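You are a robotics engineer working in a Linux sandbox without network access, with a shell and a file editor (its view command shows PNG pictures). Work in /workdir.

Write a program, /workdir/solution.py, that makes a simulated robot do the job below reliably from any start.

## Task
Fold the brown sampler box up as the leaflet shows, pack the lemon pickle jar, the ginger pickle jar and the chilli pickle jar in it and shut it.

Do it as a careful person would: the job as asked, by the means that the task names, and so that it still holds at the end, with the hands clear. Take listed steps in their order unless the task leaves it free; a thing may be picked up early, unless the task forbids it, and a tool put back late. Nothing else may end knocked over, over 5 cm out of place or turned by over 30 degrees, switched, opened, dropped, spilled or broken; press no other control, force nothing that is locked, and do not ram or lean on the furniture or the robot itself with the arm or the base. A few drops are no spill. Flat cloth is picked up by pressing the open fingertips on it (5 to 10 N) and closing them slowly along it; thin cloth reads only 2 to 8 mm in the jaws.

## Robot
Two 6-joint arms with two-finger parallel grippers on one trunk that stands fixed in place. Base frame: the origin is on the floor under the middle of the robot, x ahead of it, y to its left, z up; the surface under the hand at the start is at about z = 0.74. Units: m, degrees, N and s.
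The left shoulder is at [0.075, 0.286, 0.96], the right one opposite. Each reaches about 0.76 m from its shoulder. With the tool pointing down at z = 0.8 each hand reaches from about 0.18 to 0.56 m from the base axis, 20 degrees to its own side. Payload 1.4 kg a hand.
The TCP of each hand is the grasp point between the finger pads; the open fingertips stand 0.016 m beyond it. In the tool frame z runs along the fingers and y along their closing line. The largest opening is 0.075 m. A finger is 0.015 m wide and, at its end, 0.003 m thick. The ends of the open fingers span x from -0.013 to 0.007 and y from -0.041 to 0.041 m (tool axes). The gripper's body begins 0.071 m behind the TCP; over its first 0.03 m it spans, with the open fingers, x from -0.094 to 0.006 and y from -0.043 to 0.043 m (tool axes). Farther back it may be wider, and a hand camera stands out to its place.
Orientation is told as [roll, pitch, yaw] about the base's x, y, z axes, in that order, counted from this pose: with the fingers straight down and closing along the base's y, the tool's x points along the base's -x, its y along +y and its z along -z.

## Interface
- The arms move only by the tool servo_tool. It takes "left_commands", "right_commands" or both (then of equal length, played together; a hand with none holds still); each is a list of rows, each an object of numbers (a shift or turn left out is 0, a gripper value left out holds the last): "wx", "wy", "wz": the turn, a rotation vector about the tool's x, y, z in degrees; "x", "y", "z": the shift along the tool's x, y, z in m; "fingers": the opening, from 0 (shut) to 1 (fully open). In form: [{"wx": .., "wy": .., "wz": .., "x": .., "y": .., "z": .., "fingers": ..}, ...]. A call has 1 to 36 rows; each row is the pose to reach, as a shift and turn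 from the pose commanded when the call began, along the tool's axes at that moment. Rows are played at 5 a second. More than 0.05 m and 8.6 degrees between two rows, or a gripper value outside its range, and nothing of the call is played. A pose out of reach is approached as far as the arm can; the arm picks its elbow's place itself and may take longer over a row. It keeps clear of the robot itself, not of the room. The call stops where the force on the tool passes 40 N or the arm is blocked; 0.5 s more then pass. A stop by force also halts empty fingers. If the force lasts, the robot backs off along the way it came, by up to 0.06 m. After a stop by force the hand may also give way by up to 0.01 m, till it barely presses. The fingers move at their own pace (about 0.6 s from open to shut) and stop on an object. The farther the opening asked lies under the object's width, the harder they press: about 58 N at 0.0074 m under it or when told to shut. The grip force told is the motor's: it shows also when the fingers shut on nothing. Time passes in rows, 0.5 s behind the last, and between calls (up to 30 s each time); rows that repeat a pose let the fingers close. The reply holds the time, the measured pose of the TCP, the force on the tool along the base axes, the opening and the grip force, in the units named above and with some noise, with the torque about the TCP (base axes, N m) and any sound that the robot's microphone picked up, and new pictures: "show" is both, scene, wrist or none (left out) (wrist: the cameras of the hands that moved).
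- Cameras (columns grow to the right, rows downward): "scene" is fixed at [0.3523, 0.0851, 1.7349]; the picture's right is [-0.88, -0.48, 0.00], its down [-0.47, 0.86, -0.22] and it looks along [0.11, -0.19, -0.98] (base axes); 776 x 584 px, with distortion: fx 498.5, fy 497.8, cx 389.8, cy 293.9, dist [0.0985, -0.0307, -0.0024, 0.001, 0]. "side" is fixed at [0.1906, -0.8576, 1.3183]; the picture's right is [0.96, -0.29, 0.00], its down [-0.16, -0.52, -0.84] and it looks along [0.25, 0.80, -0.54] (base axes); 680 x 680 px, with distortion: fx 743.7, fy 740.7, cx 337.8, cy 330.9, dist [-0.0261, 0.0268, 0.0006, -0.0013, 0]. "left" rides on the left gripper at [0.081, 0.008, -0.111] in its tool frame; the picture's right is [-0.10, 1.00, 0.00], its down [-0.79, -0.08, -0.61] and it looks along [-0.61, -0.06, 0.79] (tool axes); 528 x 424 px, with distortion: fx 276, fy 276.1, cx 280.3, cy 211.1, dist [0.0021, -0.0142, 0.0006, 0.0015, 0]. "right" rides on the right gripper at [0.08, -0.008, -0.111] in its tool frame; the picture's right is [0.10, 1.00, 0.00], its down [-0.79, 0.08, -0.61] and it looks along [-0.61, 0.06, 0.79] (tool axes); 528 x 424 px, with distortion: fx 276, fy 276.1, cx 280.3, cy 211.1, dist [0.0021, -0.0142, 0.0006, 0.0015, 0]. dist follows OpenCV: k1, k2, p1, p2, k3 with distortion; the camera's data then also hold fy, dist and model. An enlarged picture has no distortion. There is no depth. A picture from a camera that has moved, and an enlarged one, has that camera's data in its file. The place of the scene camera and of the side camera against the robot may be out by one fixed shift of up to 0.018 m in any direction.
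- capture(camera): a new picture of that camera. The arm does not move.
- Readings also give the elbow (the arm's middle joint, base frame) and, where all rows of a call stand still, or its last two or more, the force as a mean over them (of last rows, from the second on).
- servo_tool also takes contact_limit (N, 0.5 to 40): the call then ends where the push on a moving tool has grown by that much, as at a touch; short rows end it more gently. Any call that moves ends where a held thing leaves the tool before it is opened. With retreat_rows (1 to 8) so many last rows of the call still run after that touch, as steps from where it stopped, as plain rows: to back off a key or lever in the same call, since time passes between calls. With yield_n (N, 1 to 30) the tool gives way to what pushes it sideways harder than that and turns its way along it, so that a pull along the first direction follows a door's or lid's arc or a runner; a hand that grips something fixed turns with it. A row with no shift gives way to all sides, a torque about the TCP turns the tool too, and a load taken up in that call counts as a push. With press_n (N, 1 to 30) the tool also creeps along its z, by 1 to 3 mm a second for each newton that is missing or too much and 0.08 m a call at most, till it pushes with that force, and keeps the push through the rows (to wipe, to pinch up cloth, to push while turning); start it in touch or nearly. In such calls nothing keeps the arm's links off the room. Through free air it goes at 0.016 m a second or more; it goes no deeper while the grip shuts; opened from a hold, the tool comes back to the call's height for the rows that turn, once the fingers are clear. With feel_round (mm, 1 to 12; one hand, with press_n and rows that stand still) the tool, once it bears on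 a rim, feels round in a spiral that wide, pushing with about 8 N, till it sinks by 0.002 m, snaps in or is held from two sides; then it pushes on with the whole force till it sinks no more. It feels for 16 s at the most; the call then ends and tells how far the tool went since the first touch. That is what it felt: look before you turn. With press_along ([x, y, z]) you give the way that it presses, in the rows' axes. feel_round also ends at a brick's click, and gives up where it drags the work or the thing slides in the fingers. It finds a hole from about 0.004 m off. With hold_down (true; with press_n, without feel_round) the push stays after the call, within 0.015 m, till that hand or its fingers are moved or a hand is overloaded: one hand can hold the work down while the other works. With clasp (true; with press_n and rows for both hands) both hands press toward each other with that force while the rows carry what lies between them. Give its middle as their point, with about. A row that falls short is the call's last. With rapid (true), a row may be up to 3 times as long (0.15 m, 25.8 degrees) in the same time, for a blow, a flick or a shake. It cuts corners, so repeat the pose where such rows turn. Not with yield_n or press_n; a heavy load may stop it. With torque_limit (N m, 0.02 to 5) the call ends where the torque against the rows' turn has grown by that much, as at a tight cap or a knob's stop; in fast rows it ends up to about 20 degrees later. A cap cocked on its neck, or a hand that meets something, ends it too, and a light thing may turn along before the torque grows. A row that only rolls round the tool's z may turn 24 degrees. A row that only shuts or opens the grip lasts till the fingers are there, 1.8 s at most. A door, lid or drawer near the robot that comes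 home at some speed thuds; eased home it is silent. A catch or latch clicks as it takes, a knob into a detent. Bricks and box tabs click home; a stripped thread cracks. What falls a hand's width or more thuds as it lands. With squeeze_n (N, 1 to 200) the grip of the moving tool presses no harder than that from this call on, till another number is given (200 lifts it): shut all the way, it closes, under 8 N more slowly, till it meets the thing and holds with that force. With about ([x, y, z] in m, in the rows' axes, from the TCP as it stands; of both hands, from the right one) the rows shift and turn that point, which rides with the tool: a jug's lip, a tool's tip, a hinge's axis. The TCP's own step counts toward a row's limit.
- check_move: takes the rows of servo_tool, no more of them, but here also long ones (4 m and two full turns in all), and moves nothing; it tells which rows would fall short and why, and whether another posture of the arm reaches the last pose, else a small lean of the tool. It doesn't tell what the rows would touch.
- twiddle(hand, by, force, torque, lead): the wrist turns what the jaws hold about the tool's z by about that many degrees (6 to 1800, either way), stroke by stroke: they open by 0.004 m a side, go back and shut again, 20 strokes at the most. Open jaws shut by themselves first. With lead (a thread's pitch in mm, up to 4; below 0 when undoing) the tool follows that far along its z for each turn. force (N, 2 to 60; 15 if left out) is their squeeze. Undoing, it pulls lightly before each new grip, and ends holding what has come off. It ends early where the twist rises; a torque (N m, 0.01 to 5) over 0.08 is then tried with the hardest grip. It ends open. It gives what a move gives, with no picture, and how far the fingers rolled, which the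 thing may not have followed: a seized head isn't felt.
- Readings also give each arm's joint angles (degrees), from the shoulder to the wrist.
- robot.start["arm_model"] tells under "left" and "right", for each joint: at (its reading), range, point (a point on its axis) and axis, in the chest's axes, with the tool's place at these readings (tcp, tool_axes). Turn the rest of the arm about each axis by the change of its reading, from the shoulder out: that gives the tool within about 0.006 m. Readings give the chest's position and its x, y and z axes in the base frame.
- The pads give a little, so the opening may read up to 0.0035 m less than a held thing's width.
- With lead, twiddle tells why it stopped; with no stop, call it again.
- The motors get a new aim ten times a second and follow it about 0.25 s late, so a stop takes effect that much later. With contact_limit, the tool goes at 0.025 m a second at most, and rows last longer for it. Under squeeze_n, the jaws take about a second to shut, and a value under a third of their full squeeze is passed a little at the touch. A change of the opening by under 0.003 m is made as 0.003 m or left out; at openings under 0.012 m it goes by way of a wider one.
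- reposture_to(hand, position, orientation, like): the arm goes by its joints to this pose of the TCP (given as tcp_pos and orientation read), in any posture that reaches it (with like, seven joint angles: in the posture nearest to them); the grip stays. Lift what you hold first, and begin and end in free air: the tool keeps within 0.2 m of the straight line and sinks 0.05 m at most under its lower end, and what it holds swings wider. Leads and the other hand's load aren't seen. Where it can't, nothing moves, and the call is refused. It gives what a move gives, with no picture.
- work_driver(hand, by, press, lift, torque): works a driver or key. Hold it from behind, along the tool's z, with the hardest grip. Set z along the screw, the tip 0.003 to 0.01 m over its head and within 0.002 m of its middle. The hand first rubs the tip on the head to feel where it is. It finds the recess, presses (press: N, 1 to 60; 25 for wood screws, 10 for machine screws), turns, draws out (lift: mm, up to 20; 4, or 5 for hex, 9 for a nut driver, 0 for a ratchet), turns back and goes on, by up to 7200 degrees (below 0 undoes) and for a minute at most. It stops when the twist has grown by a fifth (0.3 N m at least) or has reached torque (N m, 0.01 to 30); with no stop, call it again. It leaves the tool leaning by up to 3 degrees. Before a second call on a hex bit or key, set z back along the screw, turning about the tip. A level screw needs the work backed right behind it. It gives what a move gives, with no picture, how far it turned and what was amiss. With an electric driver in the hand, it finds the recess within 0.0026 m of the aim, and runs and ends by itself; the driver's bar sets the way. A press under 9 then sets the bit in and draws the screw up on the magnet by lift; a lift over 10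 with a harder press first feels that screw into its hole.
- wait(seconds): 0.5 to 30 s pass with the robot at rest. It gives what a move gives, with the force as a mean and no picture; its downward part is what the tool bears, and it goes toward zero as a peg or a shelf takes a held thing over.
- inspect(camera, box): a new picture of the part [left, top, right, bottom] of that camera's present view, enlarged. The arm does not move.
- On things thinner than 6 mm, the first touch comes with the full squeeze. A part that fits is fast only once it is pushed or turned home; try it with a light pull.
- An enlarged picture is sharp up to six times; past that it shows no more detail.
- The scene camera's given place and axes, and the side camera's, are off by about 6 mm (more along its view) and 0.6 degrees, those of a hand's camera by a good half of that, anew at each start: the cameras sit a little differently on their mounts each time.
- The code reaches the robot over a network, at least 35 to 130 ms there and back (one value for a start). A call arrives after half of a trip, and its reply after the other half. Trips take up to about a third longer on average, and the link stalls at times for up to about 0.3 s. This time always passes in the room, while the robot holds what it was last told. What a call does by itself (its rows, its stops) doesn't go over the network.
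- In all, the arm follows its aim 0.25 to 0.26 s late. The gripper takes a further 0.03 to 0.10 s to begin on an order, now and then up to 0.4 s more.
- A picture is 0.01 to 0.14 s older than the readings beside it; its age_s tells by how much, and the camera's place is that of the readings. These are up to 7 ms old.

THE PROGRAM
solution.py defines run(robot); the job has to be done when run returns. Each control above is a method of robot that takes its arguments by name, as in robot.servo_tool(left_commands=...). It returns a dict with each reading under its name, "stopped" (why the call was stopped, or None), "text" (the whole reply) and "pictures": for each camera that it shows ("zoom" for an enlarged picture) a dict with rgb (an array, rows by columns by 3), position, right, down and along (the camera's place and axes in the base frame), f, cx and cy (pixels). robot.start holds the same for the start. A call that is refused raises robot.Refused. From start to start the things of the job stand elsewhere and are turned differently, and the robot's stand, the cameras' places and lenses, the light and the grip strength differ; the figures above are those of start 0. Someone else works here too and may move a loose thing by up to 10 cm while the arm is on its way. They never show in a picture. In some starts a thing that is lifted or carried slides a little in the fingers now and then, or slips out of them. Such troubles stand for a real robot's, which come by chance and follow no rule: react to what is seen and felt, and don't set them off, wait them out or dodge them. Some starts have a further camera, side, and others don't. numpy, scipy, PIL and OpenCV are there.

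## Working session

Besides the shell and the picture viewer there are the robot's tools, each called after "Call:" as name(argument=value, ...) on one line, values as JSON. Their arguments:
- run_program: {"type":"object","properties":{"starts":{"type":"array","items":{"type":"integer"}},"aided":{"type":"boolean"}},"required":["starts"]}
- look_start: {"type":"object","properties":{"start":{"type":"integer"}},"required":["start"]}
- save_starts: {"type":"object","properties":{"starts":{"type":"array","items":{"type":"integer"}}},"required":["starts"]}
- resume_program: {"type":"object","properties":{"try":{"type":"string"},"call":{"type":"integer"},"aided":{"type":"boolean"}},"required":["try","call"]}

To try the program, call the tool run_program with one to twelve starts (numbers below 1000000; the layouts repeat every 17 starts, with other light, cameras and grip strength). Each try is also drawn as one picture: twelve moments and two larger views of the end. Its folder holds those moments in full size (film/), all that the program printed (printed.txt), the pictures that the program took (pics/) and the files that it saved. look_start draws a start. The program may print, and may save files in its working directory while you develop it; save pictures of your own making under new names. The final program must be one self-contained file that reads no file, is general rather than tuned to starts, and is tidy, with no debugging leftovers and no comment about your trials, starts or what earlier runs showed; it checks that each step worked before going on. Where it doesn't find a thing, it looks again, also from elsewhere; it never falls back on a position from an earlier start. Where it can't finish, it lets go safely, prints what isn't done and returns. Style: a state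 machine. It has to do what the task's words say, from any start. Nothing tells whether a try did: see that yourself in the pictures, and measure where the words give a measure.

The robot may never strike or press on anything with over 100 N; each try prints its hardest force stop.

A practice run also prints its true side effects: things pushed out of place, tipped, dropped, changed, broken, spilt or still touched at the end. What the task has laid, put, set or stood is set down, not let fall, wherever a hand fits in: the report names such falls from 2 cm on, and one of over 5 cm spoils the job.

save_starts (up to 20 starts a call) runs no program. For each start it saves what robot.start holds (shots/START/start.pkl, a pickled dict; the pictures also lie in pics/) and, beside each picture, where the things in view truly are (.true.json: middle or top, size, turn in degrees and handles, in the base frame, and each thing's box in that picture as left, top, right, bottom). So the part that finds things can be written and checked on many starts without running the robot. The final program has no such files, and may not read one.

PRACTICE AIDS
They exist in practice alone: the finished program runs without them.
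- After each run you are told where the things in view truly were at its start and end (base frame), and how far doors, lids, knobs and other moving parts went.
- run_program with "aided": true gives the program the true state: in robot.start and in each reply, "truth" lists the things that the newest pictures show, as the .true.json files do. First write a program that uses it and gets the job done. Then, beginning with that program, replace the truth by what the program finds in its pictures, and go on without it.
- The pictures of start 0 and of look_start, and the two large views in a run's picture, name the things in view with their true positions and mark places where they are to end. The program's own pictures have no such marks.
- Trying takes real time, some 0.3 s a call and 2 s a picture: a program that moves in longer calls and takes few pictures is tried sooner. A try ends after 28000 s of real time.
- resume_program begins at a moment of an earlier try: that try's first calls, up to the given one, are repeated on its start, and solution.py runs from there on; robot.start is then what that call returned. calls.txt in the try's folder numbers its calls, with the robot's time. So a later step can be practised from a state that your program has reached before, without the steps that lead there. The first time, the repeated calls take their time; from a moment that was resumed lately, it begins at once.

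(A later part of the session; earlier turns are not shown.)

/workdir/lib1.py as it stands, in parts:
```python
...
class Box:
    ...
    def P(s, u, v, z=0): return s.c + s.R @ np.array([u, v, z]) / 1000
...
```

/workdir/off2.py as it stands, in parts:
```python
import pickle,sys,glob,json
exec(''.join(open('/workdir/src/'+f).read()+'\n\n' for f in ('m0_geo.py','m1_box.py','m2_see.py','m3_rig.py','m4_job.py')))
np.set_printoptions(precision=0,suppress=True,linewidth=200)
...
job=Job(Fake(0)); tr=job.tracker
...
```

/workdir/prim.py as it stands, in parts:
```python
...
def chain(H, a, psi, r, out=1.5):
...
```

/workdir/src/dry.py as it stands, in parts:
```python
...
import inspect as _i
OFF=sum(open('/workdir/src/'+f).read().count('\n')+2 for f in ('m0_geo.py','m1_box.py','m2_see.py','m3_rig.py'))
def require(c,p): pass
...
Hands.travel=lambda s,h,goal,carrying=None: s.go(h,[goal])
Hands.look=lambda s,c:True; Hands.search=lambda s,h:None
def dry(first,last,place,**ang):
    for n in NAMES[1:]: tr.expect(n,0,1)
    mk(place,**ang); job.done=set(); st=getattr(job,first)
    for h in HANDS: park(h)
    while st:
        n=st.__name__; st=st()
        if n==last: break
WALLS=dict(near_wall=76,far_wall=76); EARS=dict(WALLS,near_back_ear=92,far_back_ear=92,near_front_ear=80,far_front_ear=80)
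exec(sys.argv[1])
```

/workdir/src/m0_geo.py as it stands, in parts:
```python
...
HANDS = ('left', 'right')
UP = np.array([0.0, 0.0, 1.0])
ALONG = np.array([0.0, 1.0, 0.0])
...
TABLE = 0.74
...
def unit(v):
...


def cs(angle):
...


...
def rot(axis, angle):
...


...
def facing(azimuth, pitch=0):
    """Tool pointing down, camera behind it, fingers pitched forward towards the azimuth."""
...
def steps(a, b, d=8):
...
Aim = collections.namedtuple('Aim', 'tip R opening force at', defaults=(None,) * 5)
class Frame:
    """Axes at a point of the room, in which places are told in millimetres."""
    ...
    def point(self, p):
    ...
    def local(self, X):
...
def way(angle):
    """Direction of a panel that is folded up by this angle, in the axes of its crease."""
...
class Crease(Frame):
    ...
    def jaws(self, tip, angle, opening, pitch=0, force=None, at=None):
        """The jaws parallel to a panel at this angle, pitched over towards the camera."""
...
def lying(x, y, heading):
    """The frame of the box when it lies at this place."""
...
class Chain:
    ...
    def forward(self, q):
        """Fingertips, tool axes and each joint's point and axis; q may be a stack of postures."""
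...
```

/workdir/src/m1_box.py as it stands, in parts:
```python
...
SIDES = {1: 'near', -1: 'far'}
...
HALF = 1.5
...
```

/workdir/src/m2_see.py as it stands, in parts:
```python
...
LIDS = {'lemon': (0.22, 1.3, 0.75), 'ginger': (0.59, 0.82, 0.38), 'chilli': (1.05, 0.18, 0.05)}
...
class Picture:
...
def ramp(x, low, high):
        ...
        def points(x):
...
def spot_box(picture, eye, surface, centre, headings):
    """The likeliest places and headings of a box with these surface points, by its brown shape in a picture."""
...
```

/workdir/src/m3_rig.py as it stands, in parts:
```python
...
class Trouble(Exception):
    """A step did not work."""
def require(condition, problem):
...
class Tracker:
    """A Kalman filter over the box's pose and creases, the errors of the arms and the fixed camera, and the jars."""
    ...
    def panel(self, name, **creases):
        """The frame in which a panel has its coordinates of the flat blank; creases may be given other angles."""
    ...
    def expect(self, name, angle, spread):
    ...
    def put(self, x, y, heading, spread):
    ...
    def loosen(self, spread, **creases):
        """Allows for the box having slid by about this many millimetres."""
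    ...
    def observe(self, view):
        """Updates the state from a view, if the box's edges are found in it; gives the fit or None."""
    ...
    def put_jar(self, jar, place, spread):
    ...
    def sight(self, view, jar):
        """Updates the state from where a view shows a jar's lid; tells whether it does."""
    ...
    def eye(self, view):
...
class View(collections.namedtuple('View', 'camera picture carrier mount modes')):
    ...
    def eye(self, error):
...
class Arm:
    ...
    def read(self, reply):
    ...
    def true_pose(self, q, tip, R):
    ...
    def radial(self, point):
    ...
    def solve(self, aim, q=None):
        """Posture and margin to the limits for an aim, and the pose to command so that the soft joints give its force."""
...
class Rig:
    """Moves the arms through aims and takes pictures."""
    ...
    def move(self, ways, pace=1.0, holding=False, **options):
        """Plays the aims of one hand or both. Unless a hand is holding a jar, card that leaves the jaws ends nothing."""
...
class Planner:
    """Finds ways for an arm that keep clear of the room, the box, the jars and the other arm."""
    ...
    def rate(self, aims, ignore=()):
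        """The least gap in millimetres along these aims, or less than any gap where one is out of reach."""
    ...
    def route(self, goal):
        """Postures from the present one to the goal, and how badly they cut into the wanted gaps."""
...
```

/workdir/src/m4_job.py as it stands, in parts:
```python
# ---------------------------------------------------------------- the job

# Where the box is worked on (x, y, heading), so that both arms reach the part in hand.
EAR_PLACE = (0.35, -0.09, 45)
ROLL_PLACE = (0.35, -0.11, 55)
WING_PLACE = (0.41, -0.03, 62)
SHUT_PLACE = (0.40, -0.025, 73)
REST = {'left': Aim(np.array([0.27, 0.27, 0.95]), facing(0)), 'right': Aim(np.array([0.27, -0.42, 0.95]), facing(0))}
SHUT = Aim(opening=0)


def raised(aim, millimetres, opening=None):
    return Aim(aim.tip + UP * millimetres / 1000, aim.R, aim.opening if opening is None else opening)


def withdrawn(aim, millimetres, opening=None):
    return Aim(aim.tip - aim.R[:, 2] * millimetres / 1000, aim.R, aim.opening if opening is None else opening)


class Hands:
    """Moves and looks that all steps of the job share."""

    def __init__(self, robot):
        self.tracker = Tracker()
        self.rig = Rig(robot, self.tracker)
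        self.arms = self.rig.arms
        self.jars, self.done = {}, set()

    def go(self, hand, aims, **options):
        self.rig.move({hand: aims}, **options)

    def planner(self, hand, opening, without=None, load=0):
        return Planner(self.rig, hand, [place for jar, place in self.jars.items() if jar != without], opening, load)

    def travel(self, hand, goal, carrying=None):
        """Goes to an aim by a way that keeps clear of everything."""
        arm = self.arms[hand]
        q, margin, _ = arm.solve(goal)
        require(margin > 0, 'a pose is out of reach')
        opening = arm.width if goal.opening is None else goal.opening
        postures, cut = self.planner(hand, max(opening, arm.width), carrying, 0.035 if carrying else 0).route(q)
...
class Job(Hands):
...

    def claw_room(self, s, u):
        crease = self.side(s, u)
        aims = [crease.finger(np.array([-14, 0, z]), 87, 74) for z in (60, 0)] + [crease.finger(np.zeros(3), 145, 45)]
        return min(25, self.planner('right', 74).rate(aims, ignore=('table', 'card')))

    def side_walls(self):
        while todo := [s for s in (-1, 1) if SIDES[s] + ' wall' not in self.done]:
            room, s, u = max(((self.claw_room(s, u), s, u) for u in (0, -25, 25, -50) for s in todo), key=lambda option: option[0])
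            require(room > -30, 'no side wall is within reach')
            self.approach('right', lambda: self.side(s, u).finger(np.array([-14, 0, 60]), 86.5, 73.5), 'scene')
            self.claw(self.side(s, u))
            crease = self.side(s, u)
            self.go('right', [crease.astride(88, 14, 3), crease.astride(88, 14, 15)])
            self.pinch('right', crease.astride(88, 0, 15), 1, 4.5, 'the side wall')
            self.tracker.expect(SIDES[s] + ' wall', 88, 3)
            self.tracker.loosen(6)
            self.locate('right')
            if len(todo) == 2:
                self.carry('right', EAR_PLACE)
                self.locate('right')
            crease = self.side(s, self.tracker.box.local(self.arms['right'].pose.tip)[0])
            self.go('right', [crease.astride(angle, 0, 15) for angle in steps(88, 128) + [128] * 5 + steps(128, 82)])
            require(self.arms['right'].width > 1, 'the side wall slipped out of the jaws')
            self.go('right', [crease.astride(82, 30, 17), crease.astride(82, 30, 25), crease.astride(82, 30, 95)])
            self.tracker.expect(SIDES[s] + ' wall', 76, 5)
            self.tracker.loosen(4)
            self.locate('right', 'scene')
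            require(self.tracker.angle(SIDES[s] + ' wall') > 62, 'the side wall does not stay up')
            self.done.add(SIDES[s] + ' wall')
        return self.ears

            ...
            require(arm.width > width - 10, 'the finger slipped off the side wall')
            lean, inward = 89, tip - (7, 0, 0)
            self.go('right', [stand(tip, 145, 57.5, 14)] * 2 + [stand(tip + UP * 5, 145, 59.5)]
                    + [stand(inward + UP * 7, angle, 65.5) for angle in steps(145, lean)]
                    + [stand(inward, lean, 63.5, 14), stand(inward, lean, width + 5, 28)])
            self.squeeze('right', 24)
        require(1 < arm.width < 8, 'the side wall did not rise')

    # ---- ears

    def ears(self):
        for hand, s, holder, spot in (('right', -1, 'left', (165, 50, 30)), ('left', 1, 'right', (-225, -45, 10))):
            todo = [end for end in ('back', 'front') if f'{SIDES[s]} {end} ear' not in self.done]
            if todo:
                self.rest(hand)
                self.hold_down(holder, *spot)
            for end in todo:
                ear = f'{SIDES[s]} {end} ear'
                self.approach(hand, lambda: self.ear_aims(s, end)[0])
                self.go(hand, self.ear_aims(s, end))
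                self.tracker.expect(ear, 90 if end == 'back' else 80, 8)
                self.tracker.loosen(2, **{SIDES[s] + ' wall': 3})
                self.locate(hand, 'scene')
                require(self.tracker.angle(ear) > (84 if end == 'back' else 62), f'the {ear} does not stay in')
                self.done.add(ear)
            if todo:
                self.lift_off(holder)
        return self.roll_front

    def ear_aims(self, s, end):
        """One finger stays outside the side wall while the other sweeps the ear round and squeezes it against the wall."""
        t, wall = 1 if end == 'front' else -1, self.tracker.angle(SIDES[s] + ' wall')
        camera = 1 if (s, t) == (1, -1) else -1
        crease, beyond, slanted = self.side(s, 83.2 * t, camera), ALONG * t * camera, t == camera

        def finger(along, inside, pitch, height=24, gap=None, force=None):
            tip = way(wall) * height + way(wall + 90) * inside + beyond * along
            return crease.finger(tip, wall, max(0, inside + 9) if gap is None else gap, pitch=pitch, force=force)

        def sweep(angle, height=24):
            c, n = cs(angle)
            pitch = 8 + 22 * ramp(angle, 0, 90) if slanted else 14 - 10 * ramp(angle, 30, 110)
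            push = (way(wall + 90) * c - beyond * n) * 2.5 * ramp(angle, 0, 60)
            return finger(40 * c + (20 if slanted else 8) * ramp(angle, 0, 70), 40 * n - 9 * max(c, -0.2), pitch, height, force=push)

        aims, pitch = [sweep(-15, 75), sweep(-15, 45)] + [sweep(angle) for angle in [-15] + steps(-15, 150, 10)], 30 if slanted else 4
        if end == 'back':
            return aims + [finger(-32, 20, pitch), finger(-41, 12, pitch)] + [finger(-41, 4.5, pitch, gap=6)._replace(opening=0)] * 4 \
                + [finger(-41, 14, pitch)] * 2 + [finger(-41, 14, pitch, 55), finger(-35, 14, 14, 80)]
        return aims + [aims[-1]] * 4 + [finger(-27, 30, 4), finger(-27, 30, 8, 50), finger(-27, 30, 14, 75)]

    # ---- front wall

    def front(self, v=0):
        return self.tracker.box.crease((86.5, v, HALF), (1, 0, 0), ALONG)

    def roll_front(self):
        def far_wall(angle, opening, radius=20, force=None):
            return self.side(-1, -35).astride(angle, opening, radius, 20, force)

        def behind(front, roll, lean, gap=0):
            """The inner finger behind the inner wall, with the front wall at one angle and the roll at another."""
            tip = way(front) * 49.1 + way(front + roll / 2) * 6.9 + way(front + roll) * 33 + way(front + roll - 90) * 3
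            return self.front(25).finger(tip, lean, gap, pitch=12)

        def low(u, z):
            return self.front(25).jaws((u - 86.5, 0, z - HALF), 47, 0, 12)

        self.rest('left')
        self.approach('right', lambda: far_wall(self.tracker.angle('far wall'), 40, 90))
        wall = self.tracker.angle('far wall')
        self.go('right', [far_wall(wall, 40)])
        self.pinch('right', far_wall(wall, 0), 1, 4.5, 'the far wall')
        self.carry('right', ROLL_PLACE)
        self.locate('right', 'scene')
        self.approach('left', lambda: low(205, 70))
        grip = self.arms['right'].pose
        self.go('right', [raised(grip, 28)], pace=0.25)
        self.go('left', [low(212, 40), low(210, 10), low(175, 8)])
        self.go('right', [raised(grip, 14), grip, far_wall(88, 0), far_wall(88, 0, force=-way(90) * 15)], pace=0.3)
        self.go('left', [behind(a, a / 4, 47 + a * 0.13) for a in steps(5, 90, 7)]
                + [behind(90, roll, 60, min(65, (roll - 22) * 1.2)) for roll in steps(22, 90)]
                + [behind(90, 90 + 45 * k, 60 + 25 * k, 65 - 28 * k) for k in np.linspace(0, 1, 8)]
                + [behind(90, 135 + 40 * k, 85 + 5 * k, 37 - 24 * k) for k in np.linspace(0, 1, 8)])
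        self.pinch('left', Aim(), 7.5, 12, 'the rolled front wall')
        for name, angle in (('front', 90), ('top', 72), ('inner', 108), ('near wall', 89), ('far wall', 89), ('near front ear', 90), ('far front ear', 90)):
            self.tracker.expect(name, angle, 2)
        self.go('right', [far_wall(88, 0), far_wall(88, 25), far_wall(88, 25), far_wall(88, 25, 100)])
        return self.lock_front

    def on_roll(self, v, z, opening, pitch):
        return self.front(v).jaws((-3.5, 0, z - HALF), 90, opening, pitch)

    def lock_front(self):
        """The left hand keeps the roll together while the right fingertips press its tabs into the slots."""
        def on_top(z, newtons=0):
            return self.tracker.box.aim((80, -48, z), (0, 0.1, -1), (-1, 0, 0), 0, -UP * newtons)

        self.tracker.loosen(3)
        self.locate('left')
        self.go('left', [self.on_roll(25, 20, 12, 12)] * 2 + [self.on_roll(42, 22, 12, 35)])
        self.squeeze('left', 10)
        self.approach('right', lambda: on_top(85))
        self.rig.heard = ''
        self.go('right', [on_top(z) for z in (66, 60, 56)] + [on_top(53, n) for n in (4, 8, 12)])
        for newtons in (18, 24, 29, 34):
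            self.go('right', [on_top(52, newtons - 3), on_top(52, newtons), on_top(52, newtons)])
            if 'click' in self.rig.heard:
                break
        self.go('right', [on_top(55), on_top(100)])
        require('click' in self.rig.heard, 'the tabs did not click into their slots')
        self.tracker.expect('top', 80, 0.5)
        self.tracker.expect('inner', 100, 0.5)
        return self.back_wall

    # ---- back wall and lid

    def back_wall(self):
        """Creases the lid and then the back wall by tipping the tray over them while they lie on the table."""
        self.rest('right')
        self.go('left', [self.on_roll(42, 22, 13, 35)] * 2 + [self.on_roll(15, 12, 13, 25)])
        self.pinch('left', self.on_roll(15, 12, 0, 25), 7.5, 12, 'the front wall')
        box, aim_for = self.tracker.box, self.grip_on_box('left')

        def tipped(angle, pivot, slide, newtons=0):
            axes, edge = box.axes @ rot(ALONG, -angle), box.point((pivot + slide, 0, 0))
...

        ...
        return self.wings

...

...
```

```bash
cd /workdir; cat > src/m4_hands.py <<'E'
# ---------------------------------------------------------------- moves and looks that all steps share

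REST = {'left': Aim(np.array([0.27, 0.27, 0.95]), facing(0)), 'right': Aim(np.array([0.27, -0.42, 0.95]), facing(0))}
SHUT = Aim(opening=0)


def raised(aim, millimetres, opening=None):
    return Aim(aim.tip + UP * millimetres / 1000, aim.R, aim.opening if opening is None else opening)


def withdrawn(aim, millimetres, opening=None):
    return Aim(aim.tip - aim.R[:, 2] * millimetres / 1000, aim.R, aim.opening if opening is None else opening)


class Hands:
    """What the two hands can do with the box, and what they know of it."""

    def __init__(self, robot):
        self.tracker = Tracker()
        self.rig = Rig(robot, self.tracker)
        self.arms = self.rig.arms
        self.found, self.done, self.pinching = set(), set(), set()

    def go(self, hand, aims, **options):
        self.rig.move({hand: aims}, **options)

    def planner(self, hand, opening, without=None, load=0):
        return Planner(self.rig, hand, [self.tracker.jar(jar) for jar in LIDS if jar in self.found - {without}], opening, load)

    def travel(self, hand, goal):
        """Goes to an aim by a way that keeps clear of everything."""
        arm = self.arms[hand]
        q, margin, _ = arm.solve(goal)
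        require(margin > 0, 'a pose is out of reach')
        opening = arm.width if goal.opening is None else goal.opening
        postures, cut = self.planner(hand, max(opening, arm.width)).route(q)
        require(cut < 0.15, f'the {hand} hand finds no free way')
        aims = [arm.true_pose(q, *arm.chain.forward(q)[:2])._replace(opening=goal.opening) for q in postures[:-1]]
        self.go(hand, aims + [goal], squeeze_n=200)

    def rest(self, hand):
        if np.linalg.norm(self.arms[hand].pose.tip - REST[hand].tip) > 0.04:
            self.travel(hand, REST[hand])

    def look(self, camera):
        return self.tracker.observe(self.rig.view(camera, self.tracker.box.point((-60, 0, 30))))

    def search(self, headings):
        """Finds the box anew in the fixed camera's picture."""
        view, tracker = self.rig.view('scene'), self.tracker
        before, best = (tracker.x.copy(), tracker.P.copy()), None
        for place in spot_box(view.picture, tracker.eye(view), tracker.surface(), tracker.box.origin, headings):
            tracker.put(*place, 10)
            fit = tracker.observe(view)
            score = fit and (fit['support'] - 0.5) @ fit['weight']
            if fit and (best is None or score > best[0]):
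                best = score, tracker.x, tracker.P
            tracker.x, tracker.P = before[0].copy(), before[1].copy()
        require(best, 'the box is not to be seen')
        tracker.x, tracker.P = best[1:]

    def locate(self, *cameras):
        """Looks at the box with these cameras, and searches for it if they do not show it where it was."""
        if not any([self.look(camera) for camera in cameras]):
            self.search(self.tracker.heading + np.arange(-40, 41, 5))
            for camera in cameras:
                self.look(camera)

    def approach(self, hand, goal, *cameras):
        """Goes to goal() and looks, until that place holds still."""
        for _ in range(3):
            aim = goal()
            self.travel(hand, aim)
            self.locate(*cameras, hand)
            if np.linalg.norm(goal().tip - aim.tip) < 0.015:
                return
        raise Trouble('the box does not stay where it was seen')

    def pinch(self, hand, aim, thinnest, thickest, what):
        self.go(hand, [aim._replace(opening=0)] * 4, squeeze_n=200)
        require(thinnest < self.arms[hand].width < thickest, f'{what} is not in the jaws')

    def squeeze(self, hand, newtons):
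        """Shuts the jaws with a limited force, until they have come to rest."""
        arm = self.arms[hand]
        for _ in range(5):
            before = arm.width
            self.go(hand, [SHUT], squeeze_n=newtons)
            if arm.grip > 0.75 * newtons and abs(arm.width - before) < 2 or arm.width < 1:
                break

    def hold_down(self, hand, u, v, pitch):
        """Pins the blank to the table with the shut fingertips."""
        def aim():
            tip = self.tracker.box.point((u, v, 3))
            return Aim(tip, facing(self.arms[hand].radial(tip), pitch), 0)

        self.approach(hand, lambda: raised(aim(), 60))
        self.go(hand, [raised(aim(), z) for z in (25, 12, 6, 2)] + [aim()._replace(force=-UP * n) for n in (6, 12, 18)])

    def lift_off(self, hand):
        self.go(hand, [raised(self.arms[hand].pose, z) for z in (10, 70)])

    def side(self, s, u=0):
        return self.tracker.box.crease((u, s * 81.5, HALF), (0, s, 0), (-1, 0, 0))

    def front(self, v=0):
        return self.tracker.box.crease((86.5, v, HALF), (1, 0, 0), ALONG)

    def on_far_wall(self, angle, opening, radius=20, force=None):
        return self.side(-1, -35).astride(angle, opening, radius, 20, force)

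    def on_roll(self, v, z, opening, pitch):
        return self.front(v).jaws((-3.5, 0, z - HALF), 90, opening, pitch)

    def take_far_wall(self):
        if 'right' not in self.pinching:
            self.approach('right', lambda: self.on_far_wall(self.tracker.angle('far wall'), 40, 90))
            aim = self.on_far_wall(self.tracker.angle('far wall'), 40)
            self.go('right', [aim])
            self.pinch('right', aim, 1, 4.5, 'the far wall')
            self.pinching.add('right')

    def take_front_wall(self):
        if 'left' not in self.pinching:
            self.approach('left', lambda: self.on_roll(10, 85, 40, 35))
            self.go('left', [self.on_roll(10, 12, 40, 35)])
            self.pinch('left', self.on_roll(10, 12, 0, 35), 7.5, 12, 'the front wall')
            self.pinching.add('left')

    def let_go(self, hand):
        """Opens the jaws off the wall that they pinch and draws them back."""
        if hand in self.pinching:
            pose = self.arms[hand].pose._replace(opening=28)
            self.go(hand, [pose] * 3 + [withdrawn(pose, 25), raised(withdrawn(pose, 25), 50)], squeeze_n=200)
            self.pinching.discard(hand)
            self.tracker.loosen(2)

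    def grip_on_box(self, hand):
        """A function that gives the hand's aim for a frame of the box that it holds."""
        box, grip = self.tracker.box, self.arms[hand].pose
        return lambda to: Aim(to.point(box.local(grip.tip)), to.axes @ box.axes.T @ grip.R)

    def way_to(self, place):
        return np.linspace((*self.tracker.box.origin[:2], self.tracker.heading), place, 7)

    def carry(self, hand, place):
        """Slides the box, which the hand has pinched, to another place."""
        aim_for, places = self.grip_on_box(hand), self.way_to(place)
        if np.abs((places[-1] - places[0]) / (0.005, 0.005, 2)).max() > 1:
            aims = [raised(aim_for(lying(*at)), 2) for at in places]
            self.go(hand, aims + [raised(aims[-1], -2)], pace=0.5)
            self.tracker.put(*place, 4)
            self.locate('scene', hand)

    # ---- jars

    def see_jars(self, camera):
        view = self.rig.view(camera)
        self.tracker.observe(view)
        seen = {jar for jar in LIDS if self.tracker.sight(view, jar)}
        self.found |= seen
        return seen

    def look_out(self, hand, place):
        """Brings the hand's camera to where it has this place in view, and tells the jars that it sees."""
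        arm = self.arms[hand]
        azimuth, distance = arm.radial(place), np.linalg.norm((place - arm.chain.points[0])[:2])
        tip = place + UP * 0.11 - rot(UP, azimuth)[:, 0] * max(distance - 0.57, 0.01)
        self.travel(hand, Aim(tip, facing(azimuth, np.clip((distance - 0.38) * 160, 10, 30)), 75))
        return self.see_jars(hand)

    def find_jars(self, wanted):
        missing = set(wanted) - self.see_jars('scene')
        for hand, x, y in (('left', 0.55, 0.1), ('right', 0.58, -0.08), ('left', 0.42, -0.05), ('right', 0.4, -0.3)):
            if missing:
                missing -= self.look_out(hand, np.array([x, y, TABLE]))
                self.rest(hand)
        require(not missing, 'not to be seen: the jar of ' + ' and '.join(sorted(missing)))

    def jar_aim(self, hand, place, pitch, swing, opening=68):
        """The fingertips astride a jar; the flatter the hand, the higher, so that its camera clears the table."""
        c, s = cs(pitch)
        azimuth = self.arms[hand].radial(place) + swing
        height, beyond = np.clip(23 + 90 * s - 138 * c, 11, 34), np.interp(pitch, (20, 45, 55, 62), (2, 6, 0, -5))
        return Aim(place + rot(UP, azimuth) @ (beyond, 0, height) / 1000, facing(azimuth, pitch), opening)

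    def grasps(self, jar):
        """Ways to take a jar, the best first: merit, hand, pitch and swing."""
        place, options = self.tracker.jar(jar), []
        for hand in HANDS:
            planner = self.planner(hand, 68, jar)
            for pitch, swing in itertools.product((22, 30, 38, 45, 50, 55, 59, 62), (0, 25, -25)):
                aim = self.jar_aim(hand, place, pitch, swing)
                room = planner.rate([self.above(aim), aim], ignore=('table', 'arm'))
                if room > -5:
                    options.append((min(room, 12) - 0.3 * pitch - 0.1 * abs(swing) + 3 * (hand == 'left'), hand, pitch, swing))
        return sorted(options, reverse=True)

    @staticmethod
    def above(aim):
        return raised(withdrawn(aim, 30), 55 - 30 * -aim.R[2, 2])

    def pick(self, jar):
        """Grips a jar; gives the hand, its pitch and its swing."""
        for _ in range(3):
            options, place = self.grasps(jar), self.tracker.jar(jar)
            require(options, f'the {jar} jar is out of reach')
            _, hand, pitch, swing = options[0]
            self.rest(HANDS[1 - HANDS.index(hand)])
            require(jar in self.look_out(hand, place), f'the {jar} jar is not where it was seen')
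            if np.linalg.norm(self.tracker.jar(jar) - place) > 0.015:
                continue
            self.travel(hand, self.above(self.jar_aim(hand, place, pitch, swing, 75)))
            self.see_jars(hand)
            if np.linalg.norm(self.tracker.jar(jar) - place) > 0.02:
                continue
            aim = self.jar_aim(hand, self.tracker.jar(jar), pitch, swing)
            self.go(hand, [self.above(aim), withdrawn(aim, 15), aim], pace=0.5)
            self.pinch(hand, aim, 38, 47, f'the {jar} jar')
            return hand, pitch, swing
        raise Trouble(f'the {jar} jar does not stay where it was seen')

    def set_down(self, jar, hand, pitch, swings, place):
        """Carries a gripped jar upright, no higher than it must, and stands it at the place."""
        def between(k, height):
            return raised(self.jar_aim(hand, begin + (place - begin) * k, pitch, swings[0] + (swings[1] - swings[0]) * k, 0), height)

        begin, planner = self.tracker.jar(jar), self.planner(hand, 46, jar, 0.024)
        shares = np.linspace(0, 1, 12)
        height = next((h for h in (18, 52) if planner.rate([between(k, h) for k in shares], ignore=('table', 'wall')) > 6), 66)
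        self.go(hand, [between(k, height) for k in shares[[0, 3, 5, 8, 11]]] + [between(1, z) for z in (12, 5, 1, -1, -1)], pace=0.6, holding=True)
        require(self.arms[hand].width > 38, f'the {jar} jar slipped out of the jaws')
        self.tracker.put_jar(jar, place, 4)
        aim = between(1, 0)._replace(opening=54)
        self.go(hand, [aim] * 3 + [raised(aim, 25), raised(withdrawn(aim, 15), 70)])

    def shift_jar(self, jar, keep_clear):
        """Stands a jar at the nearest free place within easy reach that keeps clear of these points."""
        hand, pitch, swing = self.pick(jar)
        begin, others = self.tracker.jar(jar), [self.tracker.jar(other) for other in LIDS if other != jar]
        spots = [np.array([(a + b) / 2, (a - b) / 2, TABLE]) for a in np.arange(0.53, 0.701, 0.017) for b in np.arange(0.33, 0.671, 0.017)]
        spots = [spot for spot in spots if keep_clear.query(spot[:2])[0] > 0.038
                 and min(np.linalg.norm((spot - arm.chain.points[0])[:2]) for arm in self.arms.values()) < 0.645]
        spots.sort(key=lambda spot: np.linalg.norm(spot - begin) + 8 * max(0.075 - np.linalg.norm(spot - others, axis=1).min(), 0))
        planner = self.planner(hand, 56, jar)
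        for spot, to in itertools.product(spots, (0, 25, -25)):
            aim = self.jar_aim(hand, spot, pitch, to)
            if np.linalg.norm(spot - others, axis=1).min() > 0.052 and planner.rate([raised(aim, 66), aim], ignore=('table', 'wall')) > 3:
                self.set_down(jar, hand, pitch, (swing, to), spot)
                return self.see_jars(hand)
        raise Trouble(f'there is no free place for the {jar} jar')
E
python3 - <<'E'
s=open('/workdir/src/m4_job.py').read()
walls=s[s.index("    def claw_room"):s.index("    # ---- ears")]
walls=walls.replace('''                self.carry('right', EAR_PLACE)
                self.locate('right')
''','''                self.carry('right', EAR_PLACE)
''').replace("crease.astride(88, 14, 15)])","crease.astride(88, 14, 15)], squeeze_n=200)")
out='''# ---------------------------------------------------------------- the job

# Where the box is worked on (x, y, heading), so that both arms reach the part in hand.
EAR_PLACE = (0.39, -0.042, 55)
ROLL_PLACE = (0.335, -0.125, 53)
TIP_PLACE = (0.41, -0.03, 48)
WING_PLACE = (0.415, -0.03, 63)
SHUT_PLACE = (0.40, -0.025, 75)
POCKETS = ((33, -10), (-32, -40), (-32, 20))


class Job(Hands):
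    """The state machine: each state does one step, checks it and names the next state."""

    def survey(self):
        for hand in HANDS:
            self.rest(hand)
        self.search(np.arange(-180, 180, 5))
        self.see_jars('scene')
        for hand, views in (('right', ((40, 0, 35), (20, 20, -35))), ('left', ((60, 20, 35), (90, 30, -35)))):
            for u, v, lean in views:
                tip = self.tracker.box.point((u, v, 130))
                tip[:2] = np.clip(tip[:2], (0.34, -0.07), (0.42, 0.05))
                R = facing(self.arms[hand].radial(tip), 15) @ rot([1, 0, 0], lean * 0.6) @ rot(UP, lean)
                self.travel(hand, Aim(tip, R, 75))
                self.see_jars(hand)
            self.rest(hand)
        return self.clear_table

    def swept(self, *places):
        """The points of the table that the box, as it is now, passes over on its way to these places."""
        surface = self.tracker.surface()
        return cKDTree(np.vstack([lying(*at).point(surface)[:, :2] for place in places for at in self.way_to(place)]))

    def clear_table(self):
        """Moves those jars aside that stand where the blank is going to be worked on."""
        for _ in range(5):
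            self.find_jars(LIDS)
            swept = self.swept(EAR_PLACE, ROLL_PLACE)
            in_the_way = [jar for jar in LIDS if swept.query(self.tracker.jar(jar)[:2])[0] < 0.031]
            if not in_the_way:
                return self.side_walls
            for jar in sorted(in_the_way, key=lambda jar: -self.tracker.jar(jar)[:2].sum()):
                self.shift_jar(jar, swept)
            for hand in HANDS:
                self.rest(hand)
        raise Trouble('the jars stay in the way')

    # ---- side walls

'''+walls+'''    # ---- ears

    def back_ears(self):
        self.rest('right')
        self.hold_down('left', 165, 20, 25)
        for s in (1, -1):
            self.fold_ear('right', s, 'back')
        self.lift_off('left')
        return self.front_ears

    def front_ears(self):
        if 'near front ear' not in self.done:
            self.rest('left')
            self.take_far_wall()
            self.go('right', [self.arms['right'].pose._replace(force=-UP * 12)])
            self.fold_ear('left', 1, 'front')
            self.rest('left')
            self.go('right', [self.arms['right'].pose])
            self.carry('right', ROLL_PLACE)
            self.let_go('right')
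        self.hold_down('left', 170, 55, 25)
        self.fold_ear('right', -1, 'front')
        self.lift_off('left')
        return self.roll_front

    def fold_ear(self, hand, s, end):
        ear = f'{SIDES[s]} {end} ear'
        if ear not in self.done:
            self.approach(hand, lambda: self.ear_aims(s, end)[0])
            self.go(hand, self.ear_aims(s, end))
            self.tracker.expect(ear, 90 if end == 'back' else 80, 8)
            self.tracker.loosen(2, **{SIDES[s] + ' wall': 3})
            self.locate(hand, 'scene')
            require(self.tracker.angle(ear) > (84 if end == 'back' else 62), f'the {ear} does not stay in')
            self.done.add(ear)

    def ear_aims(self, s, end):
        """One finger stays outside the side wall while the other sweeps the ear round and squeezes it against the wall."""
        back, wall = end == 'back', self.tracker.angle(SIDES[s] + ' wall')
        crease, beyond = self.side(s, -83.2 if back else 83.2), ALONG * (1 if back else -1)

        def finger(along, inside, pitch, height=24, gap=None, force=None):
            tip = way(wall) * height + way(wall + 90) * inside + beyond * along
            return crease.finger(tip, 86, max(0, inside + 12) if gap is None else gap, pitch=pitch, force=force)

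        def sweep(angle, height=24):
            c, n = cs(angle)
            pitch = 28 * ramp(angle, 30, 100) if back else 14 - 10 * ramp(angle, 30, 110)
            push = (way(wall + 90) * c - beyond * n) * 2.5 * ramp(angle, 0, 60)
            return finger(40 * c + (14 if back else 8) * ramp(angle, 0, 70), 40 * n - 12 * max(c, -0.2), pitch, height, force=push)

        aims = [sweep(-15, 75), sweep(-15, 45)] + [sweep(angle) for angle in [-15] + steps(-15, 150, 10)]
        if back:
            return aims + [finger(-30, 20, 28), finger(-41, 12, 28)] + [finger(-41, 4.5, 28, gap=6)._replace(opening=0)] * 5 \\
                + [finger(-41, 14, 28)] * 2 + [finger(-41, 14, 25, 55), finger(-35, 14, 15, 80)]
        return aims + [aims[-1]] * 4 + [finger(-27, 30, 4), finger(-27, 30, 8, 50), finger(-27, 30, 14, 75)]

    # ---- front wall

    def roll_front(self):
        def behind(front, roll, lean, gap=0):
            """The inner finger behind the inner wall, with the front wall at one angle and the roll at another."""
            tip = way(front) * 49.1 + way(front + roll / 2) * 6.9 + way(front + roll) * 33 + way(front + roll - 90) * 3
            return self.front(25).finger(tip, lean, gap, pitch=12)

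        def low(u, z):
            return self.front(25).jaws((u - 86.5, 0, z - HALF), 47, 0, 12)

        self.take_far_wall()
        self.carry('right', ROLL_PLACE)
        self.approach('left', lambda: low(205, 70))
        grip = self.arms['right'].pose
        self.go('right', [raised(grip, 28)], pace=0.25)
        self.go('left', [low(212, 40), low(210, 10), low(175, 8)])
        self.go('right', [raised(grip, 14), grip, self.on_far_wall(88, 0), self.on_far_wall(88, 0, force=-UP * 15)], pace=0.3)
        self.go('left', [behind(a, a / 4, 47 + a * 0.13) for a in steps(5, 90, 7)]
                + [behind(90, roll, 60, min(65, (roll - 22) * 1.2)) for roll in steps(22, 90)]
                + [behind(90, 90 + 45 * k, 60 + 25 * k, 65 - 28 * k) for k in np.linspace(0, 1, 8)]
                + [behind(90, 135 + 40 * k, 85 + 5 * k, 37 - 24 * k) for k in np.linspace(0, 1, 8)])
        self.pinch('left', Aim(), 7.5, 12, 'the rolled front wall')
        self.pinching.add('left')
        for name, angle in (('front', 90), ('top', 72), ('inner', 108), ('near wall', 89), ('far wall', 89), ('near front ear', 90), ('far front ear', 90)):
            self.tracker.expect(name, angle, 2)
        self.go('right', [self.on_far_wall(88, 0)])
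        self.let_go('right')
        return self.lock_front

    def lock_front(self):
        """The left hand keeps the roll together while the right fingertips press its tabs into the slots."""
        def on_top(z, newtons=0):
            return self.tracker.box.aim((81.5, -48, z), (0, 0.1, -1), (-1, 0, 0), 0, -UP * newtons)

        self.locate('left')
        self.go('left', [self.on_roll(25, 20, 12, 12)] * 2 + [self.on_roll(42, 22, 12, 35)])
        self.squeeze('left', 10)
        self.tracker.loosen(2)
        self.approach('right', lambda: on_top(85))
        self.rig.heard = ''
        self.go('right', [on_top(z) for z in (66, 60, 56)] + [on_top(53, n) for n in (4, 8, 12)])
        for newtons in (18, 24, 29, 34):
            self.go('right', [on_top(52, newtons - 3), on_top(52, newtons), on_top(52, newtons)])
            if 'click' in self.rig.heard:
                break
        self.go('right', [on_top(55), on_top(100)])
        require('click' in self.rig.heard, 'the tabs did not click into their slots')
        self.tracker.expect('top', 80, 0.5)
        self.tracker.expect('inner', 100, 0.5)
        self.rest('right')
        self.let_go('left')
        return self.back_wall

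    # ---- back wall, wings and flap

    def back_wall(self):
        """Creases the lid and then the back wall by tipping the tray over them while they lie on the table."""
        self.take_front_wall()
        self.carry('left', TIP_PLACE)
        box, aim_for = self.tracker.box, self.grip_on_box('left')

        def tipped(angle, hinge, newtons=0):
            c, s = cs(angle)
            axes, edge = box.axes @ rot(ALONG, -angle), box.point((hinge + (83 - hinge) * (1 - c) + 30 * s, 0, 0))
            return aim_for(Frame(edge - axes[:, 0] * hinge / 1000, axes))._replace(force=-UP * newtons, at=edge - box.axes[:, 0] * (135.4 + hinge) / 1000)

        self.go('left', [tipped(a, -135.4, 2 * ramp(a, 0, 30)) for a in steps(0, 94, 5) + [94] * 4 + steps(94, 0, 6)])
        self.go('left', [tipped(a, -86.5, 6 * ramp(a, 0, 25)) for a in steps(0, 88, 5) + [88] * 4]
                + [tipped(a, -86.5, 2 * ramp(a, 40, 88)) for a in steps(88, 0, 6)])
        require(self.arms['left'].width > 7, 'the box slipped out of the jaws')
        self.tracker.expect('back', 42, 6)
        self.tracker.expect('lid', 45, 8)
        self.tracker.loosen(4)
        self.locate('scene', 'left')
        require(self.tracker.angle('back') > 25, 'the back wall does not stay up')
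        return self.wings

    def lid(self, slope=None):
        """The frame of the lid as it stands, or as it would stand if it were pushed to this slope."""
        back, lid = self.tracker.angle('back'), self.tracker.angle('lid')
        change = 0 if slope is None else slope - back - lid
        return self.tracker.panel('lid', back=back + 0.25 * change, lid=lid + 0.75 * change)

    def slope(self):
        return self.tracker.angle('back') + self.tracker.angle('lid')

    def wings(self):
        self.take_front_wall()
        self.carry('left', WING_PLACE)
        for s in SIDES:
            wing = SIDES[s] + ' wing'
            if self.tracker.angle(wing) < 50:
                self.bend_wing(s)
            for _ in range(3):
                if wing not in self.done:
                    self.squeeze_wing(s)
            require(wing in self.done, f'the {wing} does not stay in')
        return self.flap

    def bend_wing(self, s):
        wing = SIDES[s] + ' wing'

        def on_wing(angle, opening, slope=70, out=0):
            tip = self.lid(slope).crease((-257, s * 77, 0), (0, s, 0), (-1, 0, 0)).point(way(angle) * 20)
            crease = self.lid(70).crease((-257, s * 77, 0), (0, s, 0), (-1, 0, 0))
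            return withdrawn(crease.aim(np.zeros(3), -ALONG, -way(angle), opening)._replace(tip=tip), out)

        self.approach('right', lambda: on_wing(self.tracker.angle(wing), 60, self.slope(), 70))
        angle, slope = self.tracker.angle(wing), self.slope()
        self.go('right', [on_wing(angle, 60, slope)] + [on_wing(angle, 60 - 45 * k, slope + (70 - slope) * k) for k in (0.3, 0.6, 1)])
        self.pinch('right', on_wing(angle, 0), 1, 4.5, f'the {wing}')
        self.go('right', [on_wing(a, 0) for a in steps(angle, 138) + [138] * 2 + steps(138, 75)] + [on_wing(75, 16)] * 2 + [on_wing(75, 25, out=70)])
        self.tracker.expect(wing, 72, 8)
        self.tracker.loosen(2, back=5, lid=7)
        self.locate('scene', 'right')
        require(self.tracker.angle(wing) > 50, f'the {wing} does not stay bent')

    def squeeze_wing(self, s):
        """One finger stays behind the lid while the other sweeps the wing over and squeezes it flat against the lid."""
        wing = SIDES[s] + ' wing'

        def astride(v, inner, outer, newtons=0, out=0):
            return self.lid().aim((-253 - out, s * v, (inner + outer) / 2), (1, 0, 0), (0, -s, 0), inner - outer, (0, -s * newtons, 0))

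        self.approach('right', lambda: astride(112, 33, -20, out=80))
        self.go('right', [astride(112, 33, -20)])
        self.go('right', [astride(*step) for step in ((90, 33, -20, 1), (78, 33, -16, 3), (66, 30, -12, 3.5), (56, 26, -8, 3.5),
                                                     (50, 19, -5, 3), (45, 13, -3, 2), (40, 11, -3, 2))], pace=0.25)
        self.go('right', [astride(40, 4.5, -1.5)._replace(opening=0)] * 8)
        flat = 2 < self.arms['right'].width < 9
        self.go('right', [astride(56, 15, -10), astride(80, 30, -15), astride(104, 30, -15), astride(104, 30, -15, out=90)])
        self.tracker.expect(wing, 91 if flat else 80, 4)
        self.tracker.loosen(2, back=3, lid=5)
        self.locate('scene', 'right')
        if flat and self.tracker.angle(wing) > 86:
            self.done.add(wing)

    def flap(self):
        def on_flap(slope, lean, opening, out=0):
            return withdrawn(self.lid(slope).crease((-298.4, 25, 0), (-1, 0, 0), ALONG).astride(lean - slope, opening, 18, 25), out)

        def standing(opening, out=0):
            return on_flap(self.slope(), self.slope() + self.tracker.angle('flap') - 8, opening, out)

        self.take_front_wall()
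        self.rest('right')
        self.carry('left', SHUT_PLACE)
        if self.tracker.angle('flap') < 55:
            self.approach('right', lambda: standing(70, 55))
            self.go('right', [standing(70), standing(40), standing(12)])
            lean = 68 + self.tracker.angle('flap')
            self.pinch('right', on_flap(68, lean, 0), 1, 4.5, 'the flap')
            self.go('right', [on_flap(*at, 0) for at in np.vstack([np.linspace((68, lean), (22, 160), 12), np.linspace((22, 160), (45, 120), 6)])]
                    + [on_flap(45, 120, 20)] * 2 + [on_flap(45, 120, 30, 60)])
            self.tracker.expect('flap', 70, 7)
            self.tracker.loosen(2, back=5, lid=9)
            self.rest('right')
            self.locate('scene', 'left')
            require(self.tracker.angle('flap') > 55, 'the flap does not stay bent')
        self.let_go('left')
        return self.pack

    # ---- jars and lid

    def packed(self, jar):
        return np.abs(self.tracker.box.local(self.tracker.jar(jar))[:2]).max() < 68

    def pack(self):
        for hand in HANDS:
            self.rest(hand)
        self.find_jars([jar for jar in LIDS if jar not in self.done])
        for _ in range(6):
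            left = [jar for jar in LIDS if not self.packed(jar)]
            if not left:
                return self.shut
            ways = [(options[0], jar) for jar in left if (options := self.grasps(jar))]
            require(ways, 'no jar is within reach')
            (_, _, pitch, _), jar = max(ways)
            if pitch > 45:
                self.shift_jar(jar, self.swept(SHUT_PLACE))
            else:
                self.pack_jar(jar)
        raise Trouble('the jars do not stay in the box')

    def pack_jar(self, jar):
        box = self.tracker.box
        taken = [box.local(self.tracker.jar(other))[:2] for other in LIDS if self.packed(other)]
        pocket = max(POCKETS, key=lambda pocket: min([50] + [np.linalg.norm(other - pocket) for other in taken]))
        hand, pitch, swing = self.pick(jar)
        place = self.tracker.box.point((*pocket, 3))
        self.set_down(jar, hand, pitch, (swing, self.tracker.heading - 90 - self.arms[hand].radial(place)), place)
        self.tracker.loosen(1)
        require(jar in self.see_jars(hand) | self.see_jars('scene') and self.packed(jar), f'the {jar} jar is not in the box')
        self.done.add(jar)

    def shut(self):
        """The right hand raises the back wall and brings the lid down; the left tucks the flap in and presses the lid home."""
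        def at_back(u, z, lean=16, newtons=0):
            crease = self.tracker.box.crease((-86.5, 0, HALF), (-1, 0, 0), ALONG)
            return crease.finger(np.array([-86.5 - u, 0, z - HALF]), lean, -75, force=unit([-1, 0, -0.3]) * newtons)

        def at_front(u, z, lean=50, force=None):
            return self.front().jaws((u - 86.5, 0, z - HALF), lean, 0, force=force)

        def at_flap(gape, angle, out=0, newtons=0):
            u, _, z = (-86.5, 0, 50.4) + way(gape) * 163 + way(gape - angle) * 25 + way(gape - angle + 90) * (HALF + out)
            return at_front(u, z, 40, -unit([1, 0, 0.15]) * newtons)

        self.approach('left', lambda: at_front(125, 80))
        self.go('left', [at_front(115, 44), at_front(87, 44)], pace=0.5)
        self.tracker.loosen(1)
        self.approach('right', lambda: at_back(-225, 22, 24))
        self.go('right', [at_back(-190, 11, 18)] + [at_back(u, z) for u, z in ((-160, 11), (-140, 11), (-122, 11), (-119, 19), (-116, 27))])
        push = ((-112, 31, 2), (-108, 33, 3), (-104, 34, 4), (-100, 34, 5), (-96, 34, 6), (-92, 34, 7), (-88, 34, 7), (-88, 34, 7))
        self.rig.move({'left': [at_front(87, 44, force=np.array([-n, 0, 0])) for _, _, n in push],
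                       'right': [at_back(u, z, 16, n) for u, z, n in push]})
        self.go('right', [at_back(-88, 34, lean, 6) for lean in steps(16, 56, 5)])
        self.go('left', [at_front(u, 44) for u in (92, 100, 125)] + [at_front(135, 60)])
        self.tracker.expect('back', 89, 2)
        self.tracker.expect('lid', 70, 7)
        self.tracker.loosen(6, flap=4)
        self.locate('left', 'scene')
        gape, flap = 180 - self.slope(), self.tracker.angle('flap')
        require(gape < 32 and min(self.tracker.angle(SIDES[s] + ' wing') for s in SIDES) > 75, 'the wings did not go in')
        self.go('left', [at_front(125, 100, 40), at_flap(gape, flap, 15), at_flap(gape, flap, 2)]
                + [at_flap(gape, angle, 0, min(4, (angle - flap) / 9)) for angle in steps(flap, 108)]
                + [at_flap(angle, 108 - (gape - angle) / 4, 0, 4) for angle in steps(gape, 12, 4)])
        self.go('right', [at_back(-96, 34, lean, 0)._replace(tip=None) if False else at_back(-88, 34, lean, 3) for lean in steps(56, 68, 4)])
        self.go('left', [at_front(100, 66, 40), at_front(105, 110, 60), at_front(62, 110, 70)]
                + [at_front(62, z, 70) for z in (90, 80, 70, 62, 56, 53)] + [at_front(62, 53, 70, -UP * 8)] * 2)
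        self.rig.move({'left': [at_front(62, 80, 70), at_front(130, 130, 70)], 'right': [at_back(-100, 45, 66), at_back(-140, 80, 60)]})
        return self.inspect

    def inspect(self):
        for hand in HANDS:
            self.rest(hand)
        for name, angle in (('back', 88), ('lid', 90), ('flap', 88)):
            self.tracker.expect(name, angle, 4)
        self.tracker.loosen(4)
        self.locate('scene')
        require(self.slope() > 172, 'the lid does not stay shut')
        return None
'''
out=out.replace("at_back(-96, 34, lean, 0)._replace(tip=None) if False else ","")
open('/workdir/src/m5_job.py','w').write(out)
E
mv src/m4_job.py old_m4_job.py
sed -i "s/'m4_job.py'/'m4_hands.py','m5_job.py'/" off2.py
python3 - <<'E'
s=open('/workdir/src/dry.py').read()
s=s.replace("'m3_rig.py'))","'m3_rig.py','m4_hands.py'))").replace("job.done=set();","job.done=set(); job.pinching=set();").replace("Hands.look=","Hands.see_jars=lambda s,c:set(LIDS); Hands.look=")
s=s.replace("exec(sys.argv[1])","TRAY=dict(EARS,near_wall=90,far_wall=90,near_front_ear=90,far_front_ear=90,front=90,top=80,inner=100)\nexec(sys.argv[1])")
open('/workdir/src/dry.py','w').write(s)
E
python3 src/dry.py "
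dry('back_ears','flap',EAR_PLACE,**WALLS)
dry('shut','inspect',SHUT_PLACE,back=32,lid=42,flap=70,near_wing=92,far_wing=92,**TRAY)
"
```

```text
  fold_ear:134 r m32 ch3
  roll_front:175 l m28 wa6
  roll_front:178 l m31 wa-1
  squeeze_wing:287 r m-2 [10. 41. 47. 90. 88. 37.]
  squeeze_wing:293 r m-4 [11. 40. 46. 92. 88. 38.]
  squeeze_wing:287 r m-2 [10. 41. 47. 90. 88. 37.]
  squeeze_wing:293 r m-4 [11. 40. 46. 92. 88. 38.]
  squeeze_wing:287 r m-2 [10. 41. 47. 90. 88. 37.]
  squeeze_wing:293 r m-4 [11. 40. 46. 92. 88. 38.]
  flap:315 r m7 ar10
  shut:371 l m32 wa-18
  shut:372 l m39 wa-9
  shut:374 r m22 le-22
  shut:375 r m15 le-23
  shut:380 l m34 wa-28
  shut:387 l m27 wa-39
  shut:391 l m27 wa-16
```

```bash
cd /workdir; python3 - <<'E'
s=open('src/m5_job.py').read()
s=s.replace("return self.front().jaws((u - 86.5, 0, z - HALF), lean, 0, force=force)","return self.front().jaws((u - 86.5, 0, z - HALF), lean, 0, 22, force)")
s=s.replace("lean, -75, force=unit([-1, 0, -0.3]) * newtons)","lean, -75, pitch=8, force=unit([-1, 0, -0.3]) * newtons)")
s=s.replace("lambda: at_back(-225, 22, 24))","lambda: at_back(-210, 25, 26))").replace("[at_back(-190, 11, 18)]","[at_back(-180, 11, 19)]")
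s=s.replace("[at_front(125, 100, 40), at_flap","[at_front(120, 100, 48), at_flap")
s=s.replace("finger(tip, lean, gap, pitch=12)","finger(tip, lean, gap, pitch=16)").replace("47, 0, 12)","47, 0, 18)").replace("self.on_roll(25, 20, 12, 12)","self.on_roll(25, 20, 12, 16)")
s=s.replace('''            return self.lid().aim((-253 - out, s * v, (inner + outer) / 2), (1, 0, 0), (0, -s, 0), inner - outer, (0, -s * newtons, 0))
''','''            aim = self.lid(min(self.slope(), 78)).aim((0, 0, 0), (1, 0, 0), (0, -s, 0), inner - outer, (0, -s * newtons, 0))
            return aim._replace(tip=self.lid().point((-253 - out, s * v, (inner + outer) / 2)))
''')
open('src/m5_job.py','w').write(s)
E
python3 src/dry.py "
dry('roll_front','flap',ROLL_PLACE,**EARS)
for SHUT_PLACE in [(0.40, -0.025, 75),(0.39, -0.035, 75),(0.39, -0.025, 72)]:
    print(SHUT_PLACE); dry('flap','flap',SHUT_PLACE,back=32,lid=42,near_wing=92,far_wing=92,**TRAY); dry('shut','inspect',SHUT_PLACE,back=32,lid=42,flap=70,near_wing=92,far_wing=92,**TRAY)
"
```

```text
  roll_front:175 l m42 wa9
  roll_front:178 l m42 wa2
  squeeze_wing:290 r m4 [  38.   -2.  125.   45.   87. -114.]
  squeeze_wing:292 r m4 [  38.   -3.  125.   47.   85. -114.]
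  squeeze_wing:290 r m4 [  38.   -2.  125.   45.   87. -114.]
  squeeze_wing:292 r m4 [  38.   -3.  125.   47.   85. -114.]
  squeeze_wing:290 r m4 [  38.   -2.  125.   45.   87. -114.]
  squeeze_wing:292 r m4 [  38.   -3.  125.   47.   85. -114.]
  flap:316 r m7 ar10
(0.4, -0.025, 75)
  shut:381 l m50 wa8
(0.39, -0.035, 75)
  shut:376 r m17 le11
(0.39, -0.025, 72)
  flap:316 r m6 ch6 ar9
  shut:381 l m48 wa7
```

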